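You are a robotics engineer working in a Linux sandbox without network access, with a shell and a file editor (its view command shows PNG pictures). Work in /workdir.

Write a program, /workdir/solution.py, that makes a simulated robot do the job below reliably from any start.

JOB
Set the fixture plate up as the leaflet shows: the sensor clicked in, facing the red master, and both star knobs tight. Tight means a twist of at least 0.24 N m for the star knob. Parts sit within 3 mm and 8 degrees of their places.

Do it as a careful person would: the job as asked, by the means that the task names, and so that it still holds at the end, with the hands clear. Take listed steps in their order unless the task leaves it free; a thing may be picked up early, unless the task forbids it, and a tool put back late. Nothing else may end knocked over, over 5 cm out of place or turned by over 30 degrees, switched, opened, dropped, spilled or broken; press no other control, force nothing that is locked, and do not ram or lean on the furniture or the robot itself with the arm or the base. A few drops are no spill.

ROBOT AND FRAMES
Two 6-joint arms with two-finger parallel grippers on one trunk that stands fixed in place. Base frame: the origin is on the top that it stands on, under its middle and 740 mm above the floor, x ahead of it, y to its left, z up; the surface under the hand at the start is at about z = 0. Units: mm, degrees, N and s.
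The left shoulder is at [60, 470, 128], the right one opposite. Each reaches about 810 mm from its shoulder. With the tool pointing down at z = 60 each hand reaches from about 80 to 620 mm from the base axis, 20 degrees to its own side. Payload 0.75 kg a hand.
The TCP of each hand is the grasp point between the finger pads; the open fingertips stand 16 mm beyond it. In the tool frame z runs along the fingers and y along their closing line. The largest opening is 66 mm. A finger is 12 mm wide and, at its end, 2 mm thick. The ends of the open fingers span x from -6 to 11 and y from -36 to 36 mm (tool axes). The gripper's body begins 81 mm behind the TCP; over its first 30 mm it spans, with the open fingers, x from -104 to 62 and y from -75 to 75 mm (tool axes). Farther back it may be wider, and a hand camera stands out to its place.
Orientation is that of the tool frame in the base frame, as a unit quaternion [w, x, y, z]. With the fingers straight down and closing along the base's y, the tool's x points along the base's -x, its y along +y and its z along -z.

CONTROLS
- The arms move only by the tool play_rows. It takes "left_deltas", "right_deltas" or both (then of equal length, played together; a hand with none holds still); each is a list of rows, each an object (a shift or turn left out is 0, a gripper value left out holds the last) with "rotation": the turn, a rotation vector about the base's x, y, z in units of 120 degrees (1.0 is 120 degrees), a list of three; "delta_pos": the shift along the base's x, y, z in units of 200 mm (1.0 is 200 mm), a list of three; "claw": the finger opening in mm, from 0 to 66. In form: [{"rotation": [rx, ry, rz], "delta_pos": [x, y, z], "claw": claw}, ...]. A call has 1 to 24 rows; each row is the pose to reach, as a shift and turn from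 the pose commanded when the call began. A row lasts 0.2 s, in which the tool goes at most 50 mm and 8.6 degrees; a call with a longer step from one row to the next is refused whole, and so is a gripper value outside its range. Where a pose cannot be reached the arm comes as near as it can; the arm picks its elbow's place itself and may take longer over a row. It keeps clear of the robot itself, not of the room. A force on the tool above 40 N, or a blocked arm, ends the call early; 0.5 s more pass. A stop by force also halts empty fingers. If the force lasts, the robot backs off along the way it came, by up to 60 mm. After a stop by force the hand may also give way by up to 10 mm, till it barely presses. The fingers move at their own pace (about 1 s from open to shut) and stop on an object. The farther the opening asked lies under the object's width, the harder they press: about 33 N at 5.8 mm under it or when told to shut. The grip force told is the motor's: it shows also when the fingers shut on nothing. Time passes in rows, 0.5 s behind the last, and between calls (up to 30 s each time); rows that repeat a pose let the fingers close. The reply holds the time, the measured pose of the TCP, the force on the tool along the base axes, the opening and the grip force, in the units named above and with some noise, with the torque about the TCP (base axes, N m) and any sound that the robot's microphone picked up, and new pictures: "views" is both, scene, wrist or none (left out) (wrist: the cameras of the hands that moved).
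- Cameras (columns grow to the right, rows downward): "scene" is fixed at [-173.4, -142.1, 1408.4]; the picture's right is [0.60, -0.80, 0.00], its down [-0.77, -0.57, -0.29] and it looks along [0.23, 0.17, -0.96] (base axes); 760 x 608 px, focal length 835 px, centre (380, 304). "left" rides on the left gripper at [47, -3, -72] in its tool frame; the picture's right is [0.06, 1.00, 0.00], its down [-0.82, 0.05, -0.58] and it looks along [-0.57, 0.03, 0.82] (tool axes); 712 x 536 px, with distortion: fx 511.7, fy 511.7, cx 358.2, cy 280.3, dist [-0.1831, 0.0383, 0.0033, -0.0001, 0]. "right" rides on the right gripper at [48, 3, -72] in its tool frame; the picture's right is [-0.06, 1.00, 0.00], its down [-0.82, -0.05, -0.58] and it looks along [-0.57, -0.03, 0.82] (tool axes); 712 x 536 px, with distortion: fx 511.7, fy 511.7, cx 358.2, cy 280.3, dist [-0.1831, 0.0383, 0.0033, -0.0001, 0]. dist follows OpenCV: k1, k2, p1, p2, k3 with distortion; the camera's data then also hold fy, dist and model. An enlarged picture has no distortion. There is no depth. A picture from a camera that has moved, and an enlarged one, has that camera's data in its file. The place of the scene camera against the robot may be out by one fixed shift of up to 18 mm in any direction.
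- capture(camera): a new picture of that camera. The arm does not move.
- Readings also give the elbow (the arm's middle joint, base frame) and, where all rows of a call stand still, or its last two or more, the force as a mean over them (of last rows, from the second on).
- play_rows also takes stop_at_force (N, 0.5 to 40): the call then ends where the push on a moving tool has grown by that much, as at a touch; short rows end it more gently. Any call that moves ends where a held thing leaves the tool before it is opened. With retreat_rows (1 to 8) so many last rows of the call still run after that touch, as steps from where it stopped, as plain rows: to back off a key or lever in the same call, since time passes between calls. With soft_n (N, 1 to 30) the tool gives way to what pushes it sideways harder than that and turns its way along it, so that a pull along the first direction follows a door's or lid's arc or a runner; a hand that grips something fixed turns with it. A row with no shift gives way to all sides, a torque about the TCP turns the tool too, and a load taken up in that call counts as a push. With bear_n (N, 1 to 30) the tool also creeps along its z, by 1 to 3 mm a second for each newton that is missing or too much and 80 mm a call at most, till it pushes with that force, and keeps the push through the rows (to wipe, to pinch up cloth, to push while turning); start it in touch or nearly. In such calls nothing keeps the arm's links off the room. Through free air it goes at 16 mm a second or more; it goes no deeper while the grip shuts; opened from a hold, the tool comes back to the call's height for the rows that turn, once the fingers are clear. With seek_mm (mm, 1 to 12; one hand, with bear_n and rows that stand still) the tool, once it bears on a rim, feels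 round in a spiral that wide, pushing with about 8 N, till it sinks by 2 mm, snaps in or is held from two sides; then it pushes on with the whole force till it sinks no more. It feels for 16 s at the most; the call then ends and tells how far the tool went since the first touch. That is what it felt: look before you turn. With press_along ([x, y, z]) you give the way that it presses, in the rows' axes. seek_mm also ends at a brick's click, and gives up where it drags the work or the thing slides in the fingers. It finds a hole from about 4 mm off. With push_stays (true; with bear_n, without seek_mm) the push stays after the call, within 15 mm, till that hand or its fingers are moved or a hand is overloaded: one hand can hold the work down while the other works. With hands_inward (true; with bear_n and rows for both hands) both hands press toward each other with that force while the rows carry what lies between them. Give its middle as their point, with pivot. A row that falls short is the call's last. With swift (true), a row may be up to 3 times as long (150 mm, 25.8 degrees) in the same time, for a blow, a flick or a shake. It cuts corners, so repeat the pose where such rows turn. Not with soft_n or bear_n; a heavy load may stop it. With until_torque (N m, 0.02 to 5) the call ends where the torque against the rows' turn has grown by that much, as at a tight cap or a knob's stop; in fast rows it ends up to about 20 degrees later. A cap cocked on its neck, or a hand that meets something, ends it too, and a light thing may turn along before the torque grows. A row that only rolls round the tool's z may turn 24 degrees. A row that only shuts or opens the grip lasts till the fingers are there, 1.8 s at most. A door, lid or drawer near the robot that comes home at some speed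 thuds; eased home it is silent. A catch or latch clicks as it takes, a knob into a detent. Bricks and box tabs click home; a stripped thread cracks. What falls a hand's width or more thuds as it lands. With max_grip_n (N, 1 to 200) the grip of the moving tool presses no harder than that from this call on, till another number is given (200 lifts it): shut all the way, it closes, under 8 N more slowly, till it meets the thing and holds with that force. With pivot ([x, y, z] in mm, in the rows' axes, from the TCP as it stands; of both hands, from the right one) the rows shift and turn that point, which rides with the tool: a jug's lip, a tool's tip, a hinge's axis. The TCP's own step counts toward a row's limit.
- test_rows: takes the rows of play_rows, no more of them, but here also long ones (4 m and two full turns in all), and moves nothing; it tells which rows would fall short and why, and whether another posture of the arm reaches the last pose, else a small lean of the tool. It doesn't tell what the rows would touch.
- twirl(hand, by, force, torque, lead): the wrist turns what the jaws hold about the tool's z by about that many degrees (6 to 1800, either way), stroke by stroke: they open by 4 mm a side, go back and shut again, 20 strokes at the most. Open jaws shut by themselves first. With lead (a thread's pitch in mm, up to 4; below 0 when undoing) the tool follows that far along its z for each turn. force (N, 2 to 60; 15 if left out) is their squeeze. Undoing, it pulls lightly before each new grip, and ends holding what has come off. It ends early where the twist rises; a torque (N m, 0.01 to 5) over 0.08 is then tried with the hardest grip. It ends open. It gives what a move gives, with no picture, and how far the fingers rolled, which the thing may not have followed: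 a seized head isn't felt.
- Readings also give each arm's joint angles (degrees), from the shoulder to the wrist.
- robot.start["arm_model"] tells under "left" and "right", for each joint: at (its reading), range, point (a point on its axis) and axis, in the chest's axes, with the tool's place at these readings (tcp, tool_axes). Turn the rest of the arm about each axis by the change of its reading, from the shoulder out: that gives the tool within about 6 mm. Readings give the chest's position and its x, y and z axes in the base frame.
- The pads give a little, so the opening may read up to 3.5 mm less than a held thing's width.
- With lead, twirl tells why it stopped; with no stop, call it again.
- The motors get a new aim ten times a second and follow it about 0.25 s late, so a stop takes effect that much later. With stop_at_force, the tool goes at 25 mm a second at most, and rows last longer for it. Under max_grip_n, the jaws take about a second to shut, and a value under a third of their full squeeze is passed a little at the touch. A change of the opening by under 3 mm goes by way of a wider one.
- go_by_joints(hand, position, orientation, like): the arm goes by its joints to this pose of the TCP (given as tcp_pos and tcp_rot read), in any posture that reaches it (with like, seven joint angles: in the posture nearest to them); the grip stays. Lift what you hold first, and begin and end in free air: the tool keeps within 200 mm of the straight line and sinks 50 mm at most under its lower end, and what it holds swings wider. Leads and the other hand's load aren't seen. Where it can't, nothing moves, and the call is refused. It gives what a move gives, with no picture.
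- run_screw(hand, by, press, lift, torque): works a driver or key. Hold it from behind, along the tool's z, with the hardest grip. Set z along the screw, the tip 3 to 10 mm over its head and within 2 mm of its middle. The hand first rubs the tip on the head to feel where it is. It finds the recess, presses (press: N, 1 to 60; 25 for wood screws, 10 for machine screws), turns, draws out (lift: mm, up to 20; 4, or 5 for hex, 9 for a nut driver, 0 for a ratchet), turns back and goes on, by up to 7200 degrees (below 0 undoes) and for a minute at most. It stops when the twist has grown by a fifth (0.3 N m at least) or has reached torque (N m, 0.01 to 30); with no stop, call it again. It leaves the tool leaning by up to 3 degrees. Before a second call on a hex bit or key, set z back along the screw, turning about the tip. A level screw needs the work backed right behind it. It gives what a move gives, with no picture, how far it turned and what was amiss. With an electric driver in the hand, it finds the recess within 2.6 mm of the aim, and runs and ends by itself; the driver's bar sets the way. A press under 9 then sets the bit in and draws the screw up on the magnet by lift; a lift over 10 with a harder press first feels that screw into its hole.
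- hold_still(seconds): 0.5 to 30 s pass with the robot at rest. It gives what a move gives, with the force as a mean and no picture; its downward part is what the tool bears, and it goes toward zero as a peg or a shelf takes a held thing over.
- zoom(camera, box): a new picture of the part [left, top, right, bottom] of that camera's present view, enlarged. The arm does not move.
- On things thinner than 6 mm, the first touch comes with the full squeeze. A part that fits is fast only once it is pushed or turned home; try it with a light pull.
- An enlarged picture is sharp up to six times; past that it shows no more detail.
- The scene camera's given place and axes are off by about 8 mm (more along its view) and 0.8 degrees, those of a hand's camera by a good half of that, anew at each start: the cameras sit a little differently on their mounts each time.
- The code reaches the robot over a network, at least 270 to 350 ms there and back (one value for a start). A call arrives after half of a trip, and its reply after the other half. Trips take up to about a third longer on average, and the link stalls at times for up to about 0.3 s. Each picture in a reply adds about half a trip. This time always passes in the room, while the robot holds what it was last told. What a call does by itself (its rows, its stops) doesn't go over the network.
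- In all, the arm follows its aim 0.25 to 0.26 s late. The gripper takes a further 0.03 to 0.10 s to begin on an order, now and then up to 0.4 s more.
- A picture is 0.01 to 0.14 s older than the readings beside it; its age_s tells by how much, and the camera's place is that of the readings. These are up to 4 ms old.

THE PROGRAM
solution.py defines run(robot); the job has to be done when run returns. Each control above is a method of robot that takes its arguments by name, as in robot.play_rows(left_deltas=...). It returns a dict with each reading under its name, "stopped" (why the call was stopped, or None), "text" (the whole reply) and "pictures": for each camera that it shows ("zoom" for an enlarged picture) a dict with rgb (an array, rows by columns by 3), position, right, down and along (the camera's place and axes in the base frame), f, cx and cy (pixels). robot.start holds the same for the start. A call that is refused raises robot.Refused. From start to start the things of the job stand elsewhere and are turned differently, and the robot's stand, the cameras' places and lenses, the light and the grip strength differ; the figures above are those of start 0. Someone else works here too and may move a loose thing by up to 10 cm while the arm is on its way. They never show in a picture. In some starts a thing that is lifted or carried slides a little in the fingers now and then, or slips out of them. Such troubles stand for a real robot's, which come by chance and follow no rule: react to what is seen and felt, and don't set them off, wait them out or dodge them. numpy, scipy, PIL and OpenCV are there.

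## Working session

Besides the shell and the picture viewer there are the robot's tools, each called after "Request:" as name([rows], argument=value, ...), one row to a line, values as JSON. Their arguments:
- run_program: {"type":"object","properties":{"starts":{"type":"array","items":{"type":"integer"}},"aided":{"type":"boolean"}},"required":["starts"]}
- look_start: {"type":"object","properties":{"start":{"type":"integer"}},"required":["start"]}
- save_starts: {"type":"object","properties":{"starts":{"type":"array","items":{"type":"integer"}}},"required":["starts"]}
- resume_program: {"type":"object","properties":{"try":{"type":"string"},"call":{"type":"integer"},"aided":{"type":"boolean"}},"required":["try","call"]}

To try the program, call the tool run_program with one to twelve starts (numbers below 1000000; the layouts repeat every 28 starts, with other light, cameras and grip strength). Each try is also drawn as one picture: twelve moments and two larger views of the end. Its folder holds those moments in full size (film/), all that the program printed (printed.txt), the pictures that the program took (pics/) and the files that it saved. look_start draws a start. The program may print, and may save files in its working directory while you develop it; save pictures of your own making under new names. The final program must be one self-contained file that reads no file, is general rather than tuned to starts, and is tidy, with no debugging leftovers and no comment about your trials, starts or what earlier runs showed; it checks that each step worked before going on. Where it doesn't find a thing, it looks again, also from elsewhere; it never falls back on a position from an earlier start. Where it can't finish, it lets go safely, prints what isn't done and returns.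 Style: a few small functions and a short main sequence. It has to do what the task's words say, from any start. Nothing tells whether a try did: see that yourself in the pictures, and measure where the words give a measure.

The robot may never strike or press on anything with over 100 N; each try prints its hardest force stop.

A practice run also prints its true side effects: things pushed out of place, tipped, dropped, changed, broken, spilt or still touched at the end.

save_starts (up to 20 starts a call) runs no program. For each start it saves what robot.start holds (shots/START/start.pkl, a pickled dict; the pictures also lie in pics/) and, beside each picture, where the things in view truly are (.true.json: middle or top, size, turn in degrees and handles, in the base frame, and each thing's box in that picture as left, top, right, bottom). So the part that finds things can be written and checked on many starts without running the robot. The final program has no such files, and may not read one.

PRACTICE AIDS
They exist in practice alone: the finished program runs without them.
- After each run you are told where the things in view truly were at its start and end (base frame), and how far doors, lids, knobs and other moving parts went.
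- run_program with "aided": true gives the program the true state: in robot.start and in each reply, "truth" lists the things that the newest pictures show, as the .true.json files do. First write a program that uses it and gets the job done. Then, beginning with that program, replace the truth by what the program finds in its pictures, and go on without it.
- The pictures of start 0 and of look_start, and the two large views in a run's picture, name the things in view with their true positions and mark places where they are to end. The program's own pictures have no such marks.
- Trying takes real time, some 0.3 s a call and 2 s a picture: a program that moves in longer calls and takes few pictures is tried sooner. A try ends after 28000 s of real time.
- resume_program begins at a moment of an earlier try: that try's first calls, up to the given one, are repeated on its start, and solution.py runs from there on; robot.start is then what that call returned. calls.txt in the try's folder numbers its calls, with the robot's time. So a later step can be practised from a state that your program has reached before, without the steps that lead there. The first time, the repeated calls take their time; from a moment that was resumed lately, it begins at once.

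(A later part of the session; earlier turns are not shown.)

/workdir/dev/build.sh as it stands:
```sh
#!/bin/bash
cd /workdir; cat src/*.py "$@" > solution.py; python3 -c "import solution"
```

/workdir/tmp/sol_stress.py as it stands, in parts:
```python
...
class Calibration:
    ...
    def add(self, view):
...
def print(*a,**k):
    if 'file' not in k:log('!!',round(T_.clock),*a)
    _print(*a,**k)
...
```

```bash
cd /workdir; cat src/a_core.py src/f_arm.py src/g_room.py
```

```text
"""Sets up the housing fixture plate as its leaflet shows.

Lengths are in mm and angles in degrees. A pose is a 4 x 4 matrix in the base frame.
"""
import functools
import itertools
from dataclasses import dataclass

import cv2
import numpy as np
from scipy.linalg import block_diag
from scipy.optimize import least_squares
from scipy.spatial import ConvexHull
from scipy.spatial.transform import Rotation

X, Y, Z = np.eye(3)
UP = Z
HANDS = ("left", "right")


class Trouble(Exception):
    """A step did not work; the message says what was seen or felt."""


class Impossible(Exception):
    """The job cannot go on; the message says why."""


# ---------------------------------------------------------------- poses

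def shift(x=0.0, y=0.0, z=0.0):
    x, y, z = np.broadcast_arrays(x, y, z)
    out = np.tile(np.eye(4), x.shape + (1, 1))
    out[..., :3, 3] = np.stack([x, y, z], -1)
    return out


def turn(axis, degrees):
    i, j = {"x": (1, 2), "y": (2, 0), "z": (0, 1)}[axis]
    angle = np.radians(degrees)
    out = np.tile(np.eye(4), np.shape(angle) + (1, 1))
    out[..., i, i] = out[..., j, j] = np.cos(angle)
    out[..., j, i], out[..., i, j] = np.sin(angle), -np.sin(angle)
    return out


def pose(position, rotation_vector=(0, 0, 0)):
    out = shift(*position)
    out[:3, :3] = Rotation.from_rotvec(rotation_vector, degrees=True).as_matrix()
    return out


def turn_onto(direction, goal):
    return pose((0, 0, 0), Rotation.align_vectors([goal], [direction])[0].as_rotvec(degrees=True))


def inverse(frame):
    return np.linalg.inv(frame)


def apply(frame, points):
    return points @ np.swapaxes(frame[..., :3, :3], -1, -2) + (
        frame[..., None, :3, 3] if frame.ndim > 2 else frame[:3, 3])


def norm(vectors):
    return np.linalg.norm(vectors, axis=-1)


def unit(vectors):
    return vectors / (norm(vectors)[..., None] + 1e-12)


def difference(goal, frame):
    """The shift and the turn, in base axes, that take frame to goal."""
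    spin = Rotation.from_matrix(goal[:3, :3] @ frame[:3, :3].T).as_rotvec(degrees=True)
    return goal[:3, 3] - frame[:3, 3], spin


def moved(frame, by=(0, 0, 0), spin=(0, 0, 0)):
    """The frame shifted and turned about its own origin, in base axes."""
    out = pose(frame[:3, 3] + by, spin)
    out[:3, :3] = out[:3, :3] @ frame[:3, :3]
    return out


def raised(frame, height):
    return shift(z=height) @ frame


def wrap(angle, period=360.0):
    return (angle + period / 2) % period - period / 2


def heading(frame):
    return np.degrees(np.arctan2(frame[..., 1, 0], frame[..., 0, 0]))


def lean(frame):
    """The angle between the frame's z and the vertical."""
    return np.degrees(np.arccos(np.clip(frame[..., 2, 2], -1, 1)))


TOOL_DOWN = turn("y", 180)


# ---------------------------------------------------------------- arms

OPEN = 66


@dataclass(eq=False)
class Part:
    kind: Kind
    pose: np.ndarray = None  # None while it is carried, or while its place is not known
    seat: np.ndarray = None  # its place on the plate, once it is in it
    fast: bool = False  # whether it has clicked in, or is screwed tight
    lost_at: np.ndarray = None  # where it was last known to be, if it has gone missing

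    @property
    def middle(self):
        return apply(self.pose, self.kind.shape.middle)

    def lose(self):
        self.lost_at, self.pose, self.seat = self.pose, None, None


@dataclass
class Load:
    """A part in a hand: its pose in the tool's frame, and the fingers' opening when they took it."""
    part: Part
    in_hand: np.ndarray
    width: float


class Arm:
    """One arm. It reads its poses with errors; the poses that go in and out of here are true ones."""

    def __init__(self, robot, hand):
        start = robot.start
        self.robot, self.hand = robot, hand
        self.shoulder = np.add(start["chest position"], start["arm_model"][hand]["point"][1])
        self.mount = inverse(read_pose(start, hand)) @ camera_pose(start["pictures"][hand])
        self.errors = NO_ERRORS
        self.load = self.wood = self.open_view = None
        self.note(start)

    def note(self, reply):
        self.read, self.width = read_pose(reply, self.hand), reply[self.hand + "_width"]
        self.joints = solve_joints(self.shoulder, self.read)

    def call(self, control, **arguments):
        """Runs one of the robot's controls, and checks that the hand still has what it carries."""
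        before, load = self.tool, self.load
        try:
            reply = getattr(self.robot, control)(**arguments)
        except self.robot.Refused as refusal:
            raise Trouble(f"{control} was refused: {refusal}") from None
        self.note(reply)
        if load and load.part.kind is SENSOR and "snap" in reply["text"]:
            load.part.fast = True
        if load and self.width < load.width - 4.5:
            load.part.lost_at, self.load = before @ load.in_hand, None
            raise Trouble(f"the {load.part.kind.name} has left the {self.hand} hand")
        return reply

    @property
    def tool(self):
        return chain(self.shoulder, self.joints, self.errors)[2]

    def camera(self, joints, errors):
        return chain(self.shoulder, joints, errors)[2] @ moved(self.mount, errors[6:9], errors[9:12])

    def joints_for(self, tool):
        aim = tool
        for _ in range(5):
            joints = solve_joints(self.shoulder, aim)
            aim = aim @ inverse(chain(self.shoulder, joints, self.errors)[2]) @ tool
        return joints

    def rough_joints(self, tool):
        return solve_joints(self.shoulder + self.errors[12:15], tool) - self.errors[:6]

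    def readings_at(self, tools):
        return chain(self.shoulder, self.joints_for(np.array(tools)))[2]

    def rows(self, readings, claw):
        """One row for each reading. They count from where the hand is, so its lag is made up for."""
        rows = [{"delta_pos": (by / 200).tolist(), "rotation": (spin / 120).tolist()}
                for by, spin in (difference(aim, self.read) for aim in readings)]
        if claw is not None:
            rows[0]["claw"] = float(claw)
        return {self.hand + "_deltas": rows}

    def may_go_to(self, tool, opening):
        """Whether the robot, which keeps clear of its own body, lets the hand have this pose."""
        return "no clear posture" not in self.robot.test_rows(**self.rows(self.readings_at([tool]), opening))["text"]

    def play_readings(self, readings, claw=None, **options):
        reply = self.call("play_rows", **self.rows(readings, claw), **options)
        if reply["stopped"] and not options.keys() & {"bear_n", "until_torque"}:
            raise Trouble(f"the {self.hand} arm was stopped: {reply['stopped']}")
        return reply

    def play(self, tools, claw=None, **options):
        return self.play_readings(self.readings_at(tools), claw, **options)

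    def stay(self, rows, claw=None, **options):
        return self.play_readings([self.read] * rows, claw, **options)

    def roll(self, by, axis, step=20.0, **options):
        """Turns the wrist about an axis, as read. The same axis there and back keeps the tool from wandering."""
        angles = np.linspace(0, by, int(abs(by) / step) + 2)[1:]
        return self.play_readings([moved(self.read, spin=angle * axis) for angle in angles], **options)

    def line(self, goal, step=40.0):
        by, spin = difference(goal, self.tool)
        count = int(max(norm(by) / step, norm(spin) / 7)) + 1
        return [moved(self.tool, by * share, spin * share) for share in np.arange(1, count + 1) / count]

    def joint_path(self, stops):
        legs = [np.linspace(a, b, int((np.abs(b - a) / [1.5, 1.5, 2, 4, 3, 4]).max()) + 2)[1:]
                for a, b in zip(stops, stops[1:])]
        return chain(self.shoulder, np.vstack([stops[0], *legs]), self.errors)[2]

    def follow(self, path, claw=None):
        """Goes along a path of closely spaced poses. Tells whether it got to the end."""
        path = self.readings_at(path)
        while len(path):
            rows, last = [], self.read
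            while len(path) and len(rows) < 24:
                steps = [difference(there, last) for there in path[:12]]
                lengths = [max(norm(by) / 47, norm(spin) / 8.2) for by, spin in steps]
                count = [length > 1 for length in lengths + [2]].index(True)
                last = path[count - 1] if count else moved(last, *np.array(steps[0]) / lengths[0])
                rows.append(last)
                path = path[count:]
            self.play_readings(rows, claw)
            if np.greater(norm(np.array(difference(last, self.read))), (45, 15)).any():
                return False
        return True

    def bend_elbow(self):
        """Gets a stretched arm back into a posture from which rows can move it."""
        joints = self.joints + np.array([0, -0.6, 1, 0, 0, 0]) * (EASY_ELBOW - self.joints[2])
        joints = np.clip(joints, JOINT_LOW + 10, JOINT_HIGH - 10)
        reading = chain(self.shoulder, joints)[2]
        self.call("go_by_joints", hand=self.hand, position=reading[:3, 3].tolist(),
                  orientation=np.roll(Rotation.from_matrix(reading[:3, :3]).as_quat(), 1).tolist(),
                  like=np.insert(joints * JOINT_SIGNS, 2, 0).tolist())

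    def look(self):
        """A picture from the hand's camera with the arm at rest."""
        picture = self.stay(1, views="wrist")["pictures"][self.hand]
        joints = solve_joints(self.shoulder, camera_pose(picture) @ inverse(self.mount))
        view = View(picture, self.camera(joints, self.errors))
        view.arm, view.joints, view.opening = self, joints, self.width
        return place_view(view)


def place_view(view):
    """Gives a view its camera's pose by the arm's errors, and masks the fingers in it."""
    arm = view.arm
    view.pose = arm.camera(view.joints, arm.errors)
    tool = chain(arm.shoulder, view.joints, arm.errors)[2]
    view.blind = view.border | cv2.dilate(view.outline(fingers(round(view.opening)), tool), np.ones((9, 9)))
    return view


# ---------------------------------------------------------------- getting about

class Room:
    """What stands on the table, and the ways that the arms can take between those things."""

    def __init__(self, robot):
        self.arms = [Arm(robot, hand) for hand in HANDS]
        self.robot_parts = [(TRUNK, np.eye(4))] + [(ARM_FOOT, shift(*arm.shoulder[:2])) for arm in self.arms]
        self.fixed = [(UNSEEN, np.eye(4))]
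        self.plate = None
        self.parts = [Part(kind) for step in STEPS for kind, _ in step] + [Part(RACK)]
        self.working = None
        self.failures = []  # poses of a tool at which something went wrong
        self.random = np.random.default_rng(0)

    def obstacles(self, without=()):
        return self.robot_parts + self.fixed + [(part.kind.shape, part.pose) for part in self.parts
                                                if part not in without and part.pose is not None]

    def near(self, where, without=()):
        """What stands round a pose, and may hide a part of what is there."""
        return [(shape, at) for shape, at in self.obstacles(without)
                if norm(apply(at, shape.middle) - where[:3, 3]) < shape.radius + 100]

    def missing(self):
        carried = [arm.load.part for arm in self.arms if arm.load]
        return [part for part in self.parts if part.pose is None and part not in carried]

    def space(self, shape, poses, without=(), cap=25.0):
        """The room, up to cap, that a shape has at each of these poses; the table does not count."""
        return np.min([gap(shape, poses, *other, cap) for other in self.obstacles(without)], 0)

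    def hand_space(self, tools, opening, without=(), cap=20.0):
        """The room for the hand at each of these poses. Its body needs more than its fingers."""
        body = np.minimum(self.space(GRIPPER_BODY, tools, without, cap + 5),
                          apply(tools, GRIPPER_BODY.corners)[..., 2].min(1))
        return np.minimum(body - 5, self.space(fingers(round(opening)), tools, without, cap))

    def is_free(self, arm, path, opening):
        """Whether a path keeps well clear of everything; at its ends it may be as close as they are."""
        room = np.minimum(self.hand_space(path, opening), path[:, 2, 3] - 20)
        if arm.load:
            shape, poses = arm.load.part.kind.shape, path @ arm.load.in_hand
            room = np.min([room, self.space(shape, poses), apply(poses, shape.corners)[..., 2].min(1)], 0)
        gone = np.cumsum(np.r_[0, norm(np.diff(path[:, :3, 3], axis=0))])
        needed = np.minimum(room[0] + 0.15 * gone, room[-1] + 0.15 * (gone[-1] - gone)) - 3
        return (room > np.minimum(needed, 16)).all()

    def paths(self, arm, goal):
        """Ways to the goal by the joints: the direct one, then ever higher and wider ones."""
        start, end = arm.joints, arm.joints_for(goal)
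        yield arm.joint_path([start, end])
        for attempt in range(200):
            stops = [arm.joints_for(raised(tool, (25, 50, 90, 140)[attempt % 4])) for tool in (arm.tool, goal)]
            shares = self.random.uniform(-0.2, 1.2, 6) if attempt > 8 and attempt % 3 else 0.5  # of each joint's way
            stops.insert(1, stops[0] + shares * (stops[1] - stops[0]))
            stray = self.random.normal(size=(3, 6)) * [0.4, 0.3, 0.3, 0.1, 0.3, 0.6] * min(attempt // 4 * 8, 80)
            stops = np.clip(stops + stray * [[0.4], [1], [0.4]], JOINT_LOW, JOINT_HIGH)
            straight = np.maximum(min(EASY_ELBOW, start[2], end[2]) - stops[:, 2:3], 0)
            stops += straight * [0, -0.5, 1, 0, 0, 0]
            yield arm.joint_path([start, *stops, end])

    def make_way(self, arm):
        if self.working not in (None, arm):
            self.park(self.working)

    def travel(self, arm, goal, claw=None):
        """Takes the hand through free air to the goal; the other arm makes way first."""
        self.make_way(arm)
        for first in range(3):
            if arm.joints[2] < JOINT_LOW[2] - 4:
                arm.bend_elbow()
            paths = itertools.islice(self.paths(arm, goal), 8 * first, None)
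            path = next((path for path in paths if self.is_free(arm, path, max(arm.width, claw or 0))), None)
            if path is None:
                break
            self.working = arm
            if arm.follow(path[1:], claw):
                return
        self.failures.append(goal)
        raise Trouble(f"the {arm.hand} arm finds no way to {goal[:3, 3].round()}")

    def park(self, arm):
        side = np.sign(arm.shoulder[1])
        self.working = arm
        self.travel(arm, shift(arm.shoulder[0] + 290, arm.shoulder[1] + 30 * side, 230) @ TOOL_DOWN)
        self.working = None

    def viewpoints(self, arm, targets, distances, count=600, steepest=40):
        """Random free poses from which the arm's camera sees one of the targets above its fingers."""
        draw = self.random.uniform
        axes = (turn("z", draw(-180, 180, count)) @ turn("y", 47 - draw(0, steepest, count))
                @ turn("x", draw(-20, 20, count)) @ TOOL_DOWN)
        back = arm.mount[:3, 3] + np.outer(draw(*distances, count), unit(arm.mount[:3, :3] @ [0, -0.22, 1]))
        tools = shift(*self.random.choice(targets, count).T) @ axes @ shift(*-back.T)
        joints = arm.joints_for(tools)
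        tools = tools[(joint_room(joints) > 4) & (joints[:, 2] > EASY_ELBOW)]
        return tools[self.hand_space(tools, OPEN) > 15] if len(tools) else tools

    def look_from(self, arm, tool):
        """A picture from this pose, or from as near to it as the arm gets."""
        try:
            self.travel(arm, tool, OPEN)
        except Trouble as trouble:
            print(f"Looking round: {trouble}.")
        arm.open_view = arm.look()
        return arm.open_view


def travel_order(arm, tools):
    """The poses in an order that keeps the joints' way short."""
    joints, here, left = arm.joints_for(np.array(tools)), arm.joints, list(range(len(tools)))
    while left:
        nearest = min(left, key=lambda i: np.abs(joints[i] - here).max())
        left.remove(nearest)
        here = joints[nearest]
        yield tools[nearest]
```

```bash
cd /workdir; pkill xargs; pkill -f stress.py; export OMP_NUM_THREADS=1 OPENBLAS_NUM_THREADS=1; dev/build.sh dev/trace.py; time python3 dev/smoke.py 023_start84 2>&1 | tail -n 15; awk 'length>120' src/*.py | wc -l
```

```text
The fixture is set up.
1
real	1m11.961s
user	1m10.960s
sys	0m1.796s
```

```bash
cd /workdir; cat > tmp/unused.py <<'E'
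import ast,re,glob
src=''.join(open(f).read() for f in sorted(glob.glob('src/*.py')))
t=ast.parse(src)
names=set()
for n in ast.walk(t):
    if isinstance(n,(ast.FunctionDef,ast.ClassDef)): names.add(n.name)
for n in t.body:
    if isinstance(n,ast.Assign):
        for x in n.targets:
            for y in ast.walk(x):
                if isinstance(y,ast.Name): names.add(y.id)
    if isinstance(n,(ast.Import,ast.ImportFrom)):
        for a in n.names: names.add(a.asname or a.name)
for n in sorted(names):
    if len(re.findall(r'\b'+n+r'\b',src))<2: print('unused',n)
print(sorted([(n.end_lineno-n.lineno+1,n.name) for n in ast.walk(t) if isinstance(n,ast.FunctionDef)])[-8:])
print(re.findall(r'.*\b(?:open\(|start \d|trial|TODO|debug).*',src))
E
python3 tmp/unused.py; cat src/m_plan.py src/m_zclose.py
```

```text
unused run
unused wrap
[(22, 'guesses'), (22, 'tighten'), (23, 'fit_edges'), (24, 'find'), (24, 'set_up'), (25, 'calibrate'), (25, 'fill_a_seat'), (46, 'plan_move')]
[]


# ---------------------------------------------------------------- planning moves

STAND_OFF = 55  # how far short of its grip the hand stops to look
SPARE = 9  # how much wider than a part the fingers open beside it
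STOP_COST = 6  # for putting a part down to grip it anew
SIDE_LEANS = shift(z=12) @ turn("x", [0, 8, -8, 15, -15]) @ shift(z=-12)  # of the tool, about its fingertips


@dataclass
class Move:
    """An arm takes a part from start to end, with its tool at hold in the part's frame.

    The tool comes to the part at way_in; from a lean to one side, the fingers turn the part as they shut."""
    cost: float
    arm: Arm
    part: Part
    start: np.ndarray
    end: np.ndarray
    hold: np.ndarray
    way_in: np.ndarray
    width: float
    final: bool


@functools.lru_cache(maxsize=None)
def holds(kind):
    """The tool's possible poses in the part's frame, the part's width between the fingers, and a cost for each."""
    rows, pad = [], 0 if kind is KNOB else PAD_MIDDLE
    for (middle, closing, width, cost), side in itertools.product(kind.grips, (1, -1) if kind.turns % 2 else (1,)):
        across = side * np.array(closing)
        along = X if abs(across[2]) > 0.5 else -Z
        frame = shift(*middle)
        frame[:3, :3] = np.array([np.cross(across, along), across, along]).T
        rows += [(frame @ turn("y", angle) @ shift(-pad, 0, -depth), width, cost + (depth / 9) ** 2)
                 for angle in np.arange(0, 360, 7.5) for depth in (2, 5, 8, 11, 13)]
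    poses, widths, costs = map(np.array, zip(*rows))
    clear = gap(GRIPPER_BODY, poses, kind.shape, np.eye(4), 6) > 5
    for width in set(widths):
        own = widths == width
        clear[own] &= gap(fingers(width + 6), poses[own], kind.shape, np.eye(4), 1) > 0.8
    return poses[clear], widths[clear], costs[clear]


def posture_costs(arm, tools):
    """How awkward each of these poses is for the arm and its camera; infinite where it cannot work there."""
    room = np.min([joint_room(arm.rough_joints(poses)) + extra for poses, extra in (
        (tools, 0), (tools @ shift(z=-STAND_OFF), 2), (raised(tools, 40), 2))], 0)
    forearm = tools[:, :2, 3] - WRIST_TO_TCP * tools[:, :2, 2] - arm.shoulder[:2]
    share = np.clip(forearm @ -arm.shoulder[:2] / norm(forearm) ** 2, 0, 1)
    from_trunk = norm(arm.shoulder[:2] + share[:, None] * forearm)
    slant = 180 - lean(tools @ arm.mount)
    costs = ((180 - lean(tools)) / 25) ** 2 + (np.maximum(slant - 35, 0) / 25) ** 2 + np.maximum(14 - room, 0) / 4
    return np.where((room > 3) & (from_trunk > 85), costs, np.inf)


def tip_heights(tools, openings):
    """How far the lowest corner of the fingertips is over the table."""
    tips = fingers(0).corners[fingers(0).corners[:, 2] > 0]
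    return (tools[:, 2, :3] @ tips.T).min(1) + tools[:, 2, 3] - openings / 2 * np.abs(tools[:, 2, 1])


def failure_costs(room, tools):
    """What it adds to a pose of the hand that things have gone wrong at poses like it."""
    costs = np.zeros(len(tools))
    for failed in room.failures:
        alike = np.einsum("tij,ij->t", tools[:, :3, :3], failed[:3, :3]) > 1 + 2 * np.cos(np.radians(30))
        costs += 1.5 * (alike & (norm(tools[:, :3, 3] - failed[:3, 3]) < 90))
    return costs


def grip_costs(room, kind, wheres):
    """For each arm, pose of the part and hold: how hard it is to have the hand there, if nothing is in the way."""
    poses, _, hold_costs = holds(kind)
    up = np.einsum("wi,hij->whj", wheres[:, 2], poses)
    where, hold = np.nonzero((up[..., 2] < -0.6) & (np.abs(up[..., 1]) < 0.3))
    tools = wheres[where] @ poses[hold]
    over_table = tip_heights(tools, 36)
    common = np.where(over_table > 0.5, np.maximum(3 - over_table, 0), np.inf) + 30 * np.abs(tools[:, 2, 1])
    common += failure_costs(room, tools)
    costs = np.full((len(room.arms), *up.shape[:2]), np.inf)
    costs[:, where, hold] = [common + hold_costs[hold] / 2 + posture_costs(arm, tools) for arm in room.arms]
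    return costs


def crowding_costs(room, part, tools, widths):
    """What the things round these poses of the hand add to their costs. A hand that lifts needs room to stray."""
    space, lifted = np.zeros((2, len(tools)))
    for width in set(widths):
        own = tools[widths == width]
        space[widths == width] = np.min([room.hand_space(own @ shift(z=-back), width + spare, [part], 4)
                                         for back, spare in ((0, 0), (0, SPARE), (STAND_OFF, SPARE))], 0)
        lifted[widths == width] = room.hand_space(own @ shift(z=-9), width + SPARE, [part], 9)
    return np.where(space > 0.3, (4 - space) ** 2 / 3 + (9 - lifted) ** 2 / 20, np.inf)


def lean_costs(room, part, tools, widths):
    """The crowding costs of these grips on a part, for each lean to the side. A lean is a last resort."""
    costs = np.full((len(SIDE_LEANS), len(tools)), np.inf)
    costs[0] = crowding_costs(room, part, tools, widths)
    for i, side_lean in enumerate(SIDE_LEANS[1:], 1):
        leaning = tools @ side_lean
        tried = (costs[0] > 3) & (tip_heights(leaning, widths + SPARE) > 0.5)
        costs[i, tried] = crowding_costs(room, part, leaning[tried], widths[tried]) + 2 + lean(side_lean) / 8
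    return costs


def is_barred(room, arm, tool, width):
    """Whether a pose of the hand is too near to the robot's own body."""
    if min(gap(shape, tool[None], *other, 60)[0] for shape in (GRIPPER_BODY, fingers(width))
           for other in room.robot_parts) >= 60:
        return False
    room.make_way(arm)
    return not arm.may_go_to(tool @ shift(z=2), width + SPARE)


def free_spots(room, part):
    """Clear places on the table where the part can be put down: two for both arms, and one near each."""
    cells = grid((70, -330), (470, 330), 0, 10).reshape(-1, 3)
    space = np.full(len(cells), 100.0)
    for shape, at in room.obstacles([part]):
        for solid, z in itertools.product(shape.solids, (3, 18, 40)):
            space = np.minimum(space, solid.distance(apply(inverse(at), cells + z * UP)))
    space -= part.kind.shape.radius
    reach = np.array([norm(cells[:, :2] - arm.shoulder[:2]) for arm in room.arms])
    spots = []
    for distance in (reach.max(0), reach.max(0), *np.abs(reach - 380) + 380):
        merit = np.where(space > 8, np.minimum(space, 35) - 0.25 * np.maximum(distance - 450, 0), -np.inf)
        if np.isfinite(merit.max()):
            spots.append(cells[merit.argmax()])
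            space[norm(cells - spots[-1]) < 60] = 0
    return spots


def rests_at(kind, spots):
    return [shift(*spot) @ turn("z", yaw) @ rest for spot in spots for rest in kind.rests
            for yaw in np.arange(0, 360 / (kind.turns if abs(rest[2, 2]) > 0.99 else 1), 22.5)]


def cheapest(costs, at_ends, between):
    """The cost of getting from each pose to an end, with three stops at most. costs is by arm, pose and hold."""
    to_go = at_ends
    for _ in range(3):
        onward = (costs + (costs + to_go[:, None]).min(1, keepdims=True)).min((0, 2))
        to_go = np.where(between, onward + STOP_COST, at_ends)
    return to_go[:, None]


def plan_move(room, parts, goals, stops=()):
    """The first move on the best way that brings one of these like parts to one of the goals, or None.

    The hand's room is checked only for those grips that lie on the best ways so far."""
    kind, (poses, widths, _) = parts[0].kind, holds(parts[0].kind)
    wheres = np.array([*(part.pose for part in parts), *goals, *stops])[:, None] @ kind.symmetries
    role = np.repeat(["start", "goal", "stop"], [len(parts), len(goals), len(stops)])
    table = grip_costs(room, kind, wheres.reshape(-1, 4, 4)).reshape(2, *wheres.shape[:2], -1)
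    if kind is KNOB:  # it is screwed on from straight above, held by its flats
        table[:, role == "goal"] += np.where((poses[:, 2, 2] < -0.999) & (widths == widths[0]), 0, np.inf)
    unchecked = np.ones(table.shape[1:], bool)
    is_ruled_out = functools.lru_cache(None)(lambda grip: is_barred(
        room, room.arms[grip[0]], wheres[grip[1:3]] @ poses[grip[3]], widths[grip[3]]))
    while True:
        costs = table.min(2)
        so_far, to_go = (cheapest(costs, np.where(role == end, 0, np.inf), role == "stop") for end in ("start", "goal"))
        onward, hither = ((costs + way).min(1, keepdims=True) for way in (to_go, so_far))
        rest = np.minimum(so_far + onward, to_go + hither)
        through = np.where(unchecked, (table + rest[:, :, None]).min(0), np.inf)
        total = costs[:, :len(parts), None] + (costs + to_go)[:, None]
        if not np.isfinite(total.min()):
            return None
        if through.min() > total.min() + 1e-6:
            hand, start, end, hold = np.unravel_index(total.argmin(), total.shape)
            grips = [(hand, start, hold), (hand, end, hold)]
            if role[end] == "stop":
                next_hand, next_hold = divmod((costs[:, end] + onward[:, 0]).argmin(), len(poses))
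                grips.append((next_hand, end, next_hold))
            grips = [(a, w, table[a, w, :, h].argmin(), h) for a, w, h in grips]
            barred = next(filter(is_ruled_out, grips), None)
            if not barred:
                begin, finish = (wheres[grip[1:3]] for grip in grips[:2])
                way_in = SIDE_LEANS[lean_costs(room, parts[start], begin @ poses[[hold]], widths[[hold]]).argmin()]
                return Move(total.min(), room.arms[hand], parts[start], begin, finish, poses[hold],
                            poses[hold] @ way_in, widths[hold], role[end] == "goal")
            table[barred] = np.inf
            continue
        best = np.argpartition(through.ravel(), 60)[:60]
        where, symmetry, hold = np.unravel_index(best[unchecked.ravel()[best]], unchecked.shape)
        owners = np.where(where < len(parts), where, -1)
        for owner in set(owners):
            w, s, h = (index[owners == owner] for index in (where, symmetry, hold))
            grips = wheres[w, s] @ poses[h], widths[h]
            table[:, w, s, h] += (lean_costs(room, parts[owner], *grips).min(0) if owner >= 0 else
                                  crowding_costs(room, parts[0] if len(parts) == 1 else None, *grips))
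        unchecked[where, symmetry, hold] = False


def plan_drag(room, part):
    """A move that drags a part toward open table with the shut fingertips on its top, or None."""
    shape, shares = part.kind.shape, np.linspace(0.2, 1, 5)
    way = max(room.random.permutation(ring(40)),
              key=lambda way: room.space(shape, shift(*np.outer(way, shares)) @ part.pose, [part], 50).sum())
    top = shift(*apply(part.pose, part.kind.grips[0][0])[:2], apply(part.pose, shape.corners)[:, 2].max() + 4)
    leans = (turn("x", [0, 15, -15])[:, None] @ turn("y", [0, 20, -20])).reshape(-1, 1, 4, 4)
    tools = (top @ turn("z", np.arange(0, 360, 15)) @ leans @ TOOL_DOWN @ shift(-PAD_MIDDLE, 0, -16)).reshape(-1, 4, 4)
    costs = sum([posture_costs(arm, at) for arm in room.arms] + crowding_costs(room, part, at, np.full(len(at), 4))
                for at in (tools, shift(*way) @ tools)) + failure_costs(room, tools)
    for hand, i in zip(*np.unravel_index(costs.argsort(None)[:40], costs.shape)):
        if np.isfinite(costs[hand, i]) and not is_barred(room, room.arms[hand], tools[i], 4):
            hold = inverse(part.pose) @ tools[i]
            return Move(costs[hand, i], room.arms[hand], part, part.pose, moved(part.pose, way), hold, hold, 0, False)
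    return None


def cheapest_move(moves):
    return min(filter(None, moves), key=lambda move: move.cost, default=None)


def best_move(room, parts, goals):
    """The best move that brings one of the parts to one of the goals, or to a stop on the way; else None."""
    moves = [plan_move(room, parts, goals)]
    if not moves[0] or moves[0].cost > STOP_COST + 3:
        moves += [plan_move(room, [part], goals, rests_at(part.kind, free_spots(room, part))) for part in parts]
    return cheapest_move(moves)


# ---------------------------------------------------------------- measuring from close by

CLOSE_UP = (20, 12, 8, 5, 3, 2, 2)  # pixels within which edges are sought, round by round
SURE = 0.37  # the score from which a fit is believed


def fit_close(shape, start, strays, view, spread, **options):
    """Fits a shape in a close view, and from the stray poses as well unless that is clearly right."""
    fits = [fit_edges(shape, start, [view], spread, CLOSE_UP, **options)]
    if fits[0].score < 0.6:
        fits += [fit_edges(shape, stray, [view], spread, CLOSE_UP[1:], **options) for stray in strays]
    return max(fits, key=lambda fit: fit.score - min(norm(np.array(difference(fit.pose, start))).sum() / 130, 0.13))


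def sight(room, move):
    """Measures the part that is to be taken. It has to lie about as the move was planned for."""
    part, kind, view = move.part, move.part.kind, move.arm.look()
    spread = [3, 3, 3, 6, 6, 6] if kind.rest_like(part.pose) is None else [3, 3, 1, 1, 1, 4]
    near = room.near(part.pose, [part])
    fit = fit_close(kind.shape, part.pose, [moved(part.pose, by) for by in ring(6, sides=6)], view, spread,
                    blockers=near)
    for where in look_alikes(kind, fit.pose):
        other = fit_edges(kind.shape, where, [view], spread, CLOSE_UP, blockers=near)
        if likeness(kind, other, [view]) > likeness(kind, fit, [view]) + 0.03:
            fit = other
    if fit.score < SURE:
        part.lose()
        raise Trouble(f"the {kind.name} is not seen where it was")
    part.pose = fit.pose
    if np.greater(mismatch(kind, fit.pose, move.start), (9, 10)).any():
        part.pose = kind.settled(fit.pose)
        raise Trouble(f"the {kind.name} lies otherwise than it seemed")


def measure_load(arm, view):
    """Measures how the part sits between the fingers; it may have slid there, or swung about their tips."""
    load, tool = arm.load, arm.tool
    slides = [shift(x, y, 0.7 * x) for x, y in itertools.product((-1.2, 0, 1.2), (-1, 0, 1))]
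    slides += [shift(x, 0, z) for x, z in itertools.product((-4, 0, 4), (0, 4, 8))]
    swings = [shift(z=z) @ turn("y", swing) @ shift(z=-z) for z in (4, 8, 12, 16) for swing in range(-55, 60, 10)]
    fit = fit_close(load.part.kind.shape, tool @ load.in_hand, tool @ np.array(slides + swings) @ load.in_hand, view,
                    [2, 0.5, 1.5, 0.7, 3, 0.7], axes=tool[:3, :3])
    if fit.score < SURE - 0.07:
        raise Trouble(f"the {load.part.kind.name} does not sit in the fingers as it was taken")
    load.in_hand = inverse(tool) @ fit.pose


@functools.lru_cache(maxsize=2)
def assembly(seated):
    """The plate with these parts on it, as one shape."""
    solids = [Solid(apply(part.seat, solid.corners)) for part in seated for solid in part.kind.shape.solids]
    marks = [apply(part.seat, mark) for part in seated for mark in part.kind.shape.marks]
    return Shape(PLATE.solids + solids, PLATE.marks + marks, step=3)


def plate_in(room, view):
    """The plate's pose as this close view has it, which makes up for what is left of the arm's errors."""
    seated, arm = tuple(part for part in room.parts if part.seat is not None), view.arm
    hiding = [(shape, at) for shape, at in room.near(room.plate, seated) if shape is not PLATE]
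    if arm.load:
        hiding.append((arm.load.part.kind.shape, arm.tool @ arm.load.in_hand))
    fit = fit_close(assembly(seated), room.plate, [moved(room.plate, by) for by in ring(4, sides=4)], view,
                    [1.5, 1.5, 0.7, 0.2, 0.2, 0.3], blockers=hiding)
    return fit.pose if fit.score > 0.3 else room.plate


def is_in_place(kind, where, place):
    if kind is KNOB:
        place = place @ turn("z", heading(where) - heading(place))
    return np.less(mismatch(kind, where, place), (2.8, 6)).all()


def is_on_stud(knob, place):
    return norm(knob.pose[:2, 3] - place[:2, 3]) < 3 and lean(knob.pose) < 8 and knob.pose[2, 3] > place[2, 3] - 3


def check_seated(room, move):
    """Looks whether the part that was let go sits in its seat."""
    part, kind, view = move.part, move.part.kind, move.arm.look()
    place = plate_in(room, view) @ inverse(room.plate) @ move.end
    fit = fit_close(kind.shape, place, settlings(kind, raised(place, 5)), view, [1.5, 1.5, 3, 2, 2, 2],
                    blockers=room.near(move.end, [part]))
    if fit.score < SURE or not is_in_place(kind, fit.pose, place):
        part.lose()
        raise Trouble(f"the {kind.name} is not seen in its seat")


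def check_step(room):
    """Looks over the plate. A part that no longer shows in its seat counts as missing."""
    views = survey(room, [], apply(room.plate, grid((-60, -110), (70, 110), 15, 20).reshape(-1, 3)), 2)
    for part in room.parts:
        if part.seat is not None and not part.fast and views:
            fit = fit_edges(part.kind.shape, part.pose, views, [1, 1, 1, 1, 1, 1], (4, 3, 2, 1.5),
                            blockers=room.near(part.pose, [part]), slack=1.0)
            if fit.samples > 80 and fit.score < 0.25:
                part.lose()
                assembly.cache_clear()
                raise Trouble(f"a {part.kind.name} is no longer seen in its seat")
```

```bash
cd /workdir; awk 'length>120{print FILENAME": "FNR": "$0}' src/*.py; grep -n "wrap" src/*.py dev/trace.py dev/smoke.py dev/stress.py
```

```text
src/d_parts.py: 109: LOBE = prism([*ring(3.5, x=12.5, sides=12)[[-2, -1, 0, 1, 2], :2], (10.75, 6.2), (6, 3), (6, -3), (10.75, -6.2)], 12.3, 24)
src/a_core.py:91:def wrap(angle, period=360.0):
dev/trace.py:23:def wrapf(name,before=None,after=None,owner=None):
dev/trace.py:46:wrapf('call',after=_call,owner=Arm)
dev/trace.py:51:wrapf('play_readings',after=_pr,owner=Arm)
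dev/trace.py:55:wrapf('fit_close',after=_fc)
dev/trace.py:61:wrapf('fit_edges',after=_fe)
dev/trace.py:63:wrapf('check_step',before=_cs,after=lambda r,*a:log('check',*T_.chk))
dev/trace.py:64:for n in('sight','measure_load','plate_in','check_seated'):wrapf(n)
dev/trace.py:67:wrapf('carry_out',before=_co)
dev/trace.py:70:wrapf('line_up',before=_lu0,after=_lu)
dev/trace.py:71:wrapf('withdraw',before=lambda *a:setattr(T_,'wd',[]),after=lambda r,arm,s,w:log('  withdraw',max(T_.wd),*difference(arm.tool,moved(s,w))[:1]))
dev/trace.py:72:wrapf('play',after=lambda r,arm,tools,*a,**k:T_.ctx[-2:-1]==['withdraw'] and T_.wd.append(round(float(norm((arm.tool-tools[-1])[:2,3])),1)),owner=Arm)
dev/trace.py:73:wrapf('creep',after=lambda r,arm,goal,*a,**k:log('  creep',*difference(arm.tool,goal)))
dev/trace.py:74:wrapf('take',after=lambda r,room,m:log('  took',m.arm.width,m.arm.load.width))
dev/trace.py:75:wrapf('may_go_to',after=lambda r,a,T,o:log('  may',r,round(180-lean(T)),round(heading(T)),T[:3,3],o),owner=Arm);wrapf('start_thread');wrapf('turn_knob');wrapf('drag_clear',before=lambda *a:log('drag_clear'));wrapf('tighten');wrapf('find_where_lost');wrapf('bend_elbow',after=lambda r,a:log('bent',a.joints),owner=Arm);wrapf('put_aside',before=lambda *a:log('put_aside'))
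dev/trace.py:81:wrapf('identify',before=_id0,after=_id)
dev/trace.py:84:wrapf('best_move',before=_bm)
```

```bash
cd /workdir; cat src/d_parts.py; grep -n "wrap(" dev/*.py | head
```

```text
# ---------------------------------------------------------------- the parts

@dataclass(eq=False)
class Kind:
    """A kind of part. Its frame is the one that it has on the plate, with the origin on its seat."""
    name: str
    shape: Shape
    colours: str  # its main colour, then others that show on it
    undersides: list  # directions that can point down when it rests on the table
    grips: list = ()  # where the fingers can take it: middle, closing direction, width, cost
    entry: float = 12  # how far over its seat it begins to go in
    turns: int = 1  # how many turns about its z leave it looking the same
    flip: np.ndarray = None  # a turn end for end that leaves it looking the same
    twin: np.ndarray = None  # a turn that leaves it looking nearly the same
    plain: list = ()  # points of its main colour, where its twin has another

    def symmetries(self):
        turns = turn("z", np.arange(self.turns) * 360 / self.turns)
        return turns if self.flip is None else np.vstack([turns, self.flip @ turns])

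    def rests(self):
        """Its poses on the table with its middle over the origin, upright first."""
        normals, out = ConvexHull(self.shape.corners).equations[:, :3], []
        for side in self.undersides:
            face = normals[(normals @ side).argmax()]
            frame = turn_onto(side if self.turns == ROUND else face, -UP)
            middle = apply(frame, self.shape.middle)
            out.append(shift(-middle[0], -middle[1], -apply(frame, self.shape.corners)[:, 2].min()) @ frame)
        return np.array(out)

    def rest_like(self, where):
        """The exact pose on the table that comes close to this one, or None."""
        if self.turns == ROUND and 10 < lean(where) < 170:
            where = where @ turn("z", np.degrees(np.arctan2(-where[2, 1], -where[2, 0])))
        for same, rest in itertools.product(where @ self.symmetries, self.rests):
            middle, height = apply(same, self.shape.middle), apply(rest, self.shape.middle)[2]
            if same[2, :3] @ rest[2, :3] > np.cos(np.radians(6)) and abs(middle[2] - height) < 3.5:
                return shift(*middle[:2]) @ turn("z", heading(same @ inverse(rest))) @ rest
        return None

    def settled(self, where):
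        rest = self.rest_like(where)
        return where if rest is None else rest


ROUND = 24


def stem(end, base, chamfer):
    """A peg of 8 mm from height base to its chamfered end."""
    return turned((4, base), (4, end + chamfer * np.sign(base - end)), (2.75, end))


def locator(name, colour, web):
    solids = [box(-12, 1, -12, 22, 0, 21), box(1, 22, -12, 1, 0, 21),
              np.vstack([oblong(-12, 1, -12, 9.5, 21), oblong(-12, -1.5, -12, 9.5, 24)]),
              np.vstack([oblong(-1.5, 9.5, -12, 1, 21), oblong(-1.5, 9.5, -12, -1.5, 24)])]
    grips = [((5, -5.5, 11), X, 34, 0), ((-5.5, 5, 11), Y, 34, 0), ((-4, -4, 12), Z, 24, 1)]
    if web:
        solids.append(np.vstack([prism([(1, 1), (side, 1), (1, side)], 0, top) for side, top in ((13, 17), (11, 20))]))
    along_leg = 20 if web else 13
    grips += [((-5.5, along_leg, 12), X, 13, along_leg / 3), ((along_leg, -5.5, 12), Y, 13, along_leg / 3)]
    holes = [ring(3.2, z, x, y)[::way] for x, y in ((15, -5.5), (-5.5, 15)) for z, way in ((21, 1), (0, -1))]
    return Kind(name, Shape([Solid(corners) for corners in solids], holes), colour, [-Z, Z, -X, -Y, X + Y], grips,
                entry=11, twin=pose((0, 0, 24), 180 * unit(X + Y)))


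PIN = Kind("rest pin", Shape([Solid(turned((8, 0), (8, 11), (7.3, 12))), Solid(stem(-12, 0, 1.3))]),
           "brass", [-Z, Z, X], [((0, 0, 6), Y, 16, 0), ((0, 0, 9), Y, 16, 1), ((0, 0, -6), Y, 8, 1)], turns=ROUND)
POST = Kind("heel post",
            Shape([Solid(turned((8.3, 0), (9, 1.2), (9, 30.8), (8.3, 32))), Solid(stem(-11, 0, 2)),
                   Solid(stem(43, 32, 2))]),
            "light dark", [-Z, X], [((0, 0, 18), Y, 18, 0), ((0, 0, 26), Y, 18, 1)],
            turns=ROUND, flip=shift(z=32) @ turn("y", 180))
ORANGE = locator("orange corner locator", "orange", web=True)
BLUE = locator("blue corner locator", "blue", web=False)
HOLDER = Kind("sensor holder",
              Shape([Solid(box(-12, 12, -25, 25, 0, 16, 2)), Solid(box(8.5, 11.5, -14, 14, 16, 27.3))],
                    [ring(3.3, z, 0, y)[::way] for y in (19, -19) for z, way in ((16, 1), (0, -1))]
                    + [oblong(-6.9, 6.9, -12.4, 12.4, 16)]),
              "dark light", [-Z, X, -X, Y, -Y, Z - X / 2], [((0, 0, 9), X, 24, 0), ((0, 0, 9), Y, 50, 0.5)],
              entry=11, twin=turn("z", 180))
SENSOR = Kind("sensor",
              Shape([Solid(box(-6.5, 6.5, -12, 12, 0, 33.2, 1)), Solid(turned((4, 33.2), (4, 40.6), (3.4, 41.2))),
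                     Solid(box(-2, 2, -10, -6, 33.2, 34.4))],
                    [np.array([(-6.5, 8, 13), (-6.5, -8, 13), (-6.5, -8, 25), (-6.5, 8, 25)])]),
              "green light dark red orange", [-Z, X, -X, Y, -Y],
              [((0, 0, 26), Y, 24, 0), ((0, 0, 18), Y, 24, 0), ((0, 0, 28), X, 13, 1), ((3, 0, 27), Y, 24, 1),
               ((-3, 0, 27), Y, 24, 1)],
              twin=turn("z", 180), plain=[(0, 8, 33.6), (6.7, 3, 19), (6.7, -3, 19)])
MASTER = Kind("master",
              Shape([Solid(prism([(-40, 40), (-40, -51), (-36, -55), (36, -55), (40, -51), (40, 51), (36, 55),
                                  (-25, 55)], 0, 19.6)),
                     Solid(turned((8, 19.6), (8, 32))), Solid(turned((14, 32), (14, 50), (12, 52)))],
                    [oblong(-34, -22.5, -23, 23, 19.6)], step=3),
              "red orange dark light", [-Z],
              [((0, 0, 42), turn("z", angle)[:3, 0], 28, 0) for angle in range(0, 180, 15)], twin=turn("z", 180))
STRAP = Kind("clamp strap",
             Shape([Solid(prism([(-40, -9), (-38, -11), (16, -11), (36, -6), (36, 6), (16, 11), (-38, 11), (-40, 9)],
                                0, 11.9))],
                   [ring(4.6, z, x)[::way] for x in (0, -30) for z, way in ((11.9, 1), (0, -1))]),
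             "dark light", [-Z, Y],
             [((-4, 0, 6), Y, 22, 0), ((-18, 0, 6), Y, 22, 3), ((8, 0, 6), Y, 22, 3), ((-12, 0, 6), Z, 12, 1)],
             entry=20)
LOBE = prism([*ring(3.5, x=12.5, sides=12)[[-2, -1, 0, 1, 2], :2], (10.75, 6.2), (6, 3), (6, -3), (10.75, -6.2)], 12.3, 24)
KNOB = Kind("star knob",
            Shape([Solid(turned((8.5, 0), (8.5, 12.3))), Solid(turned((12.8, 12.3), (12.8, 24)))]
                  + [Solid(apply(turn("z", angle), LOBE)) for angle in range(0, 360, 60)], [ring(7, 25.3)]),
            "dark red light", [-Z, Z, Y], [((0, 0, 19), Y, 28, 0), ((0, 0, 6), Y, 17, 2), ((0, 0, 18), X, 32, 12)],
            entry=8, turns=6)
RACK = Kind("pin rack", Shape([Solid(box(-100, 100, -22, 22, 0, 17, 2))], step=4), "light dark", [-Z], turns=2)
KINDS_BY_CLARITY = [RACK, MASTER, ORANGE, BLUE, SENSOR, PIN, STRAP, HOLDER, KNOB, POST]
LEAFLET = Shape([Solid(np.vstack([oblong(-6, 193, -212, 212), oblong(147, 193, -212, 212, 265)]))], step=10)

# The leaflet's steps: what goes where on the plate.
STEPS = [
    [(PIN, shift(x, y)) for x, y in ((24, 42), (-24, 42), (0, -42))],
    [(ORANGE, shift(-41.5, 56.5) @ turn("z", 270))]
    + [(BLUE, shift(41.5 * x, 56.5 * y) @ turn("z", yaw)) for x, y, yaw in ((-1, -1, 0), (1, -1, 90), (1, 1, 180))],
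    [(HOLDER, shift(62))],
    [(SENSOR, shift(62, 0, 5))],
    [(POST, shift(0, y)) for y in (102, -102)],
    [(MASTER, shift(z=12))],
    [(STRAP, shift(0, 72 * side, 32) @ turn("z", -90 * side)) for side in (1, -1)],
    [(KNOB, shift(0, y, 44)) for y in (72, -72)],
]
dev/t_find.py:9:        t=min(ts,key=lambda t:norm(p.middle-t['centre']));yaw=wrap(heading(p.pose)-YAW0.get(p.kind,0)-t['yaw'],360/p.kind.turns)
```

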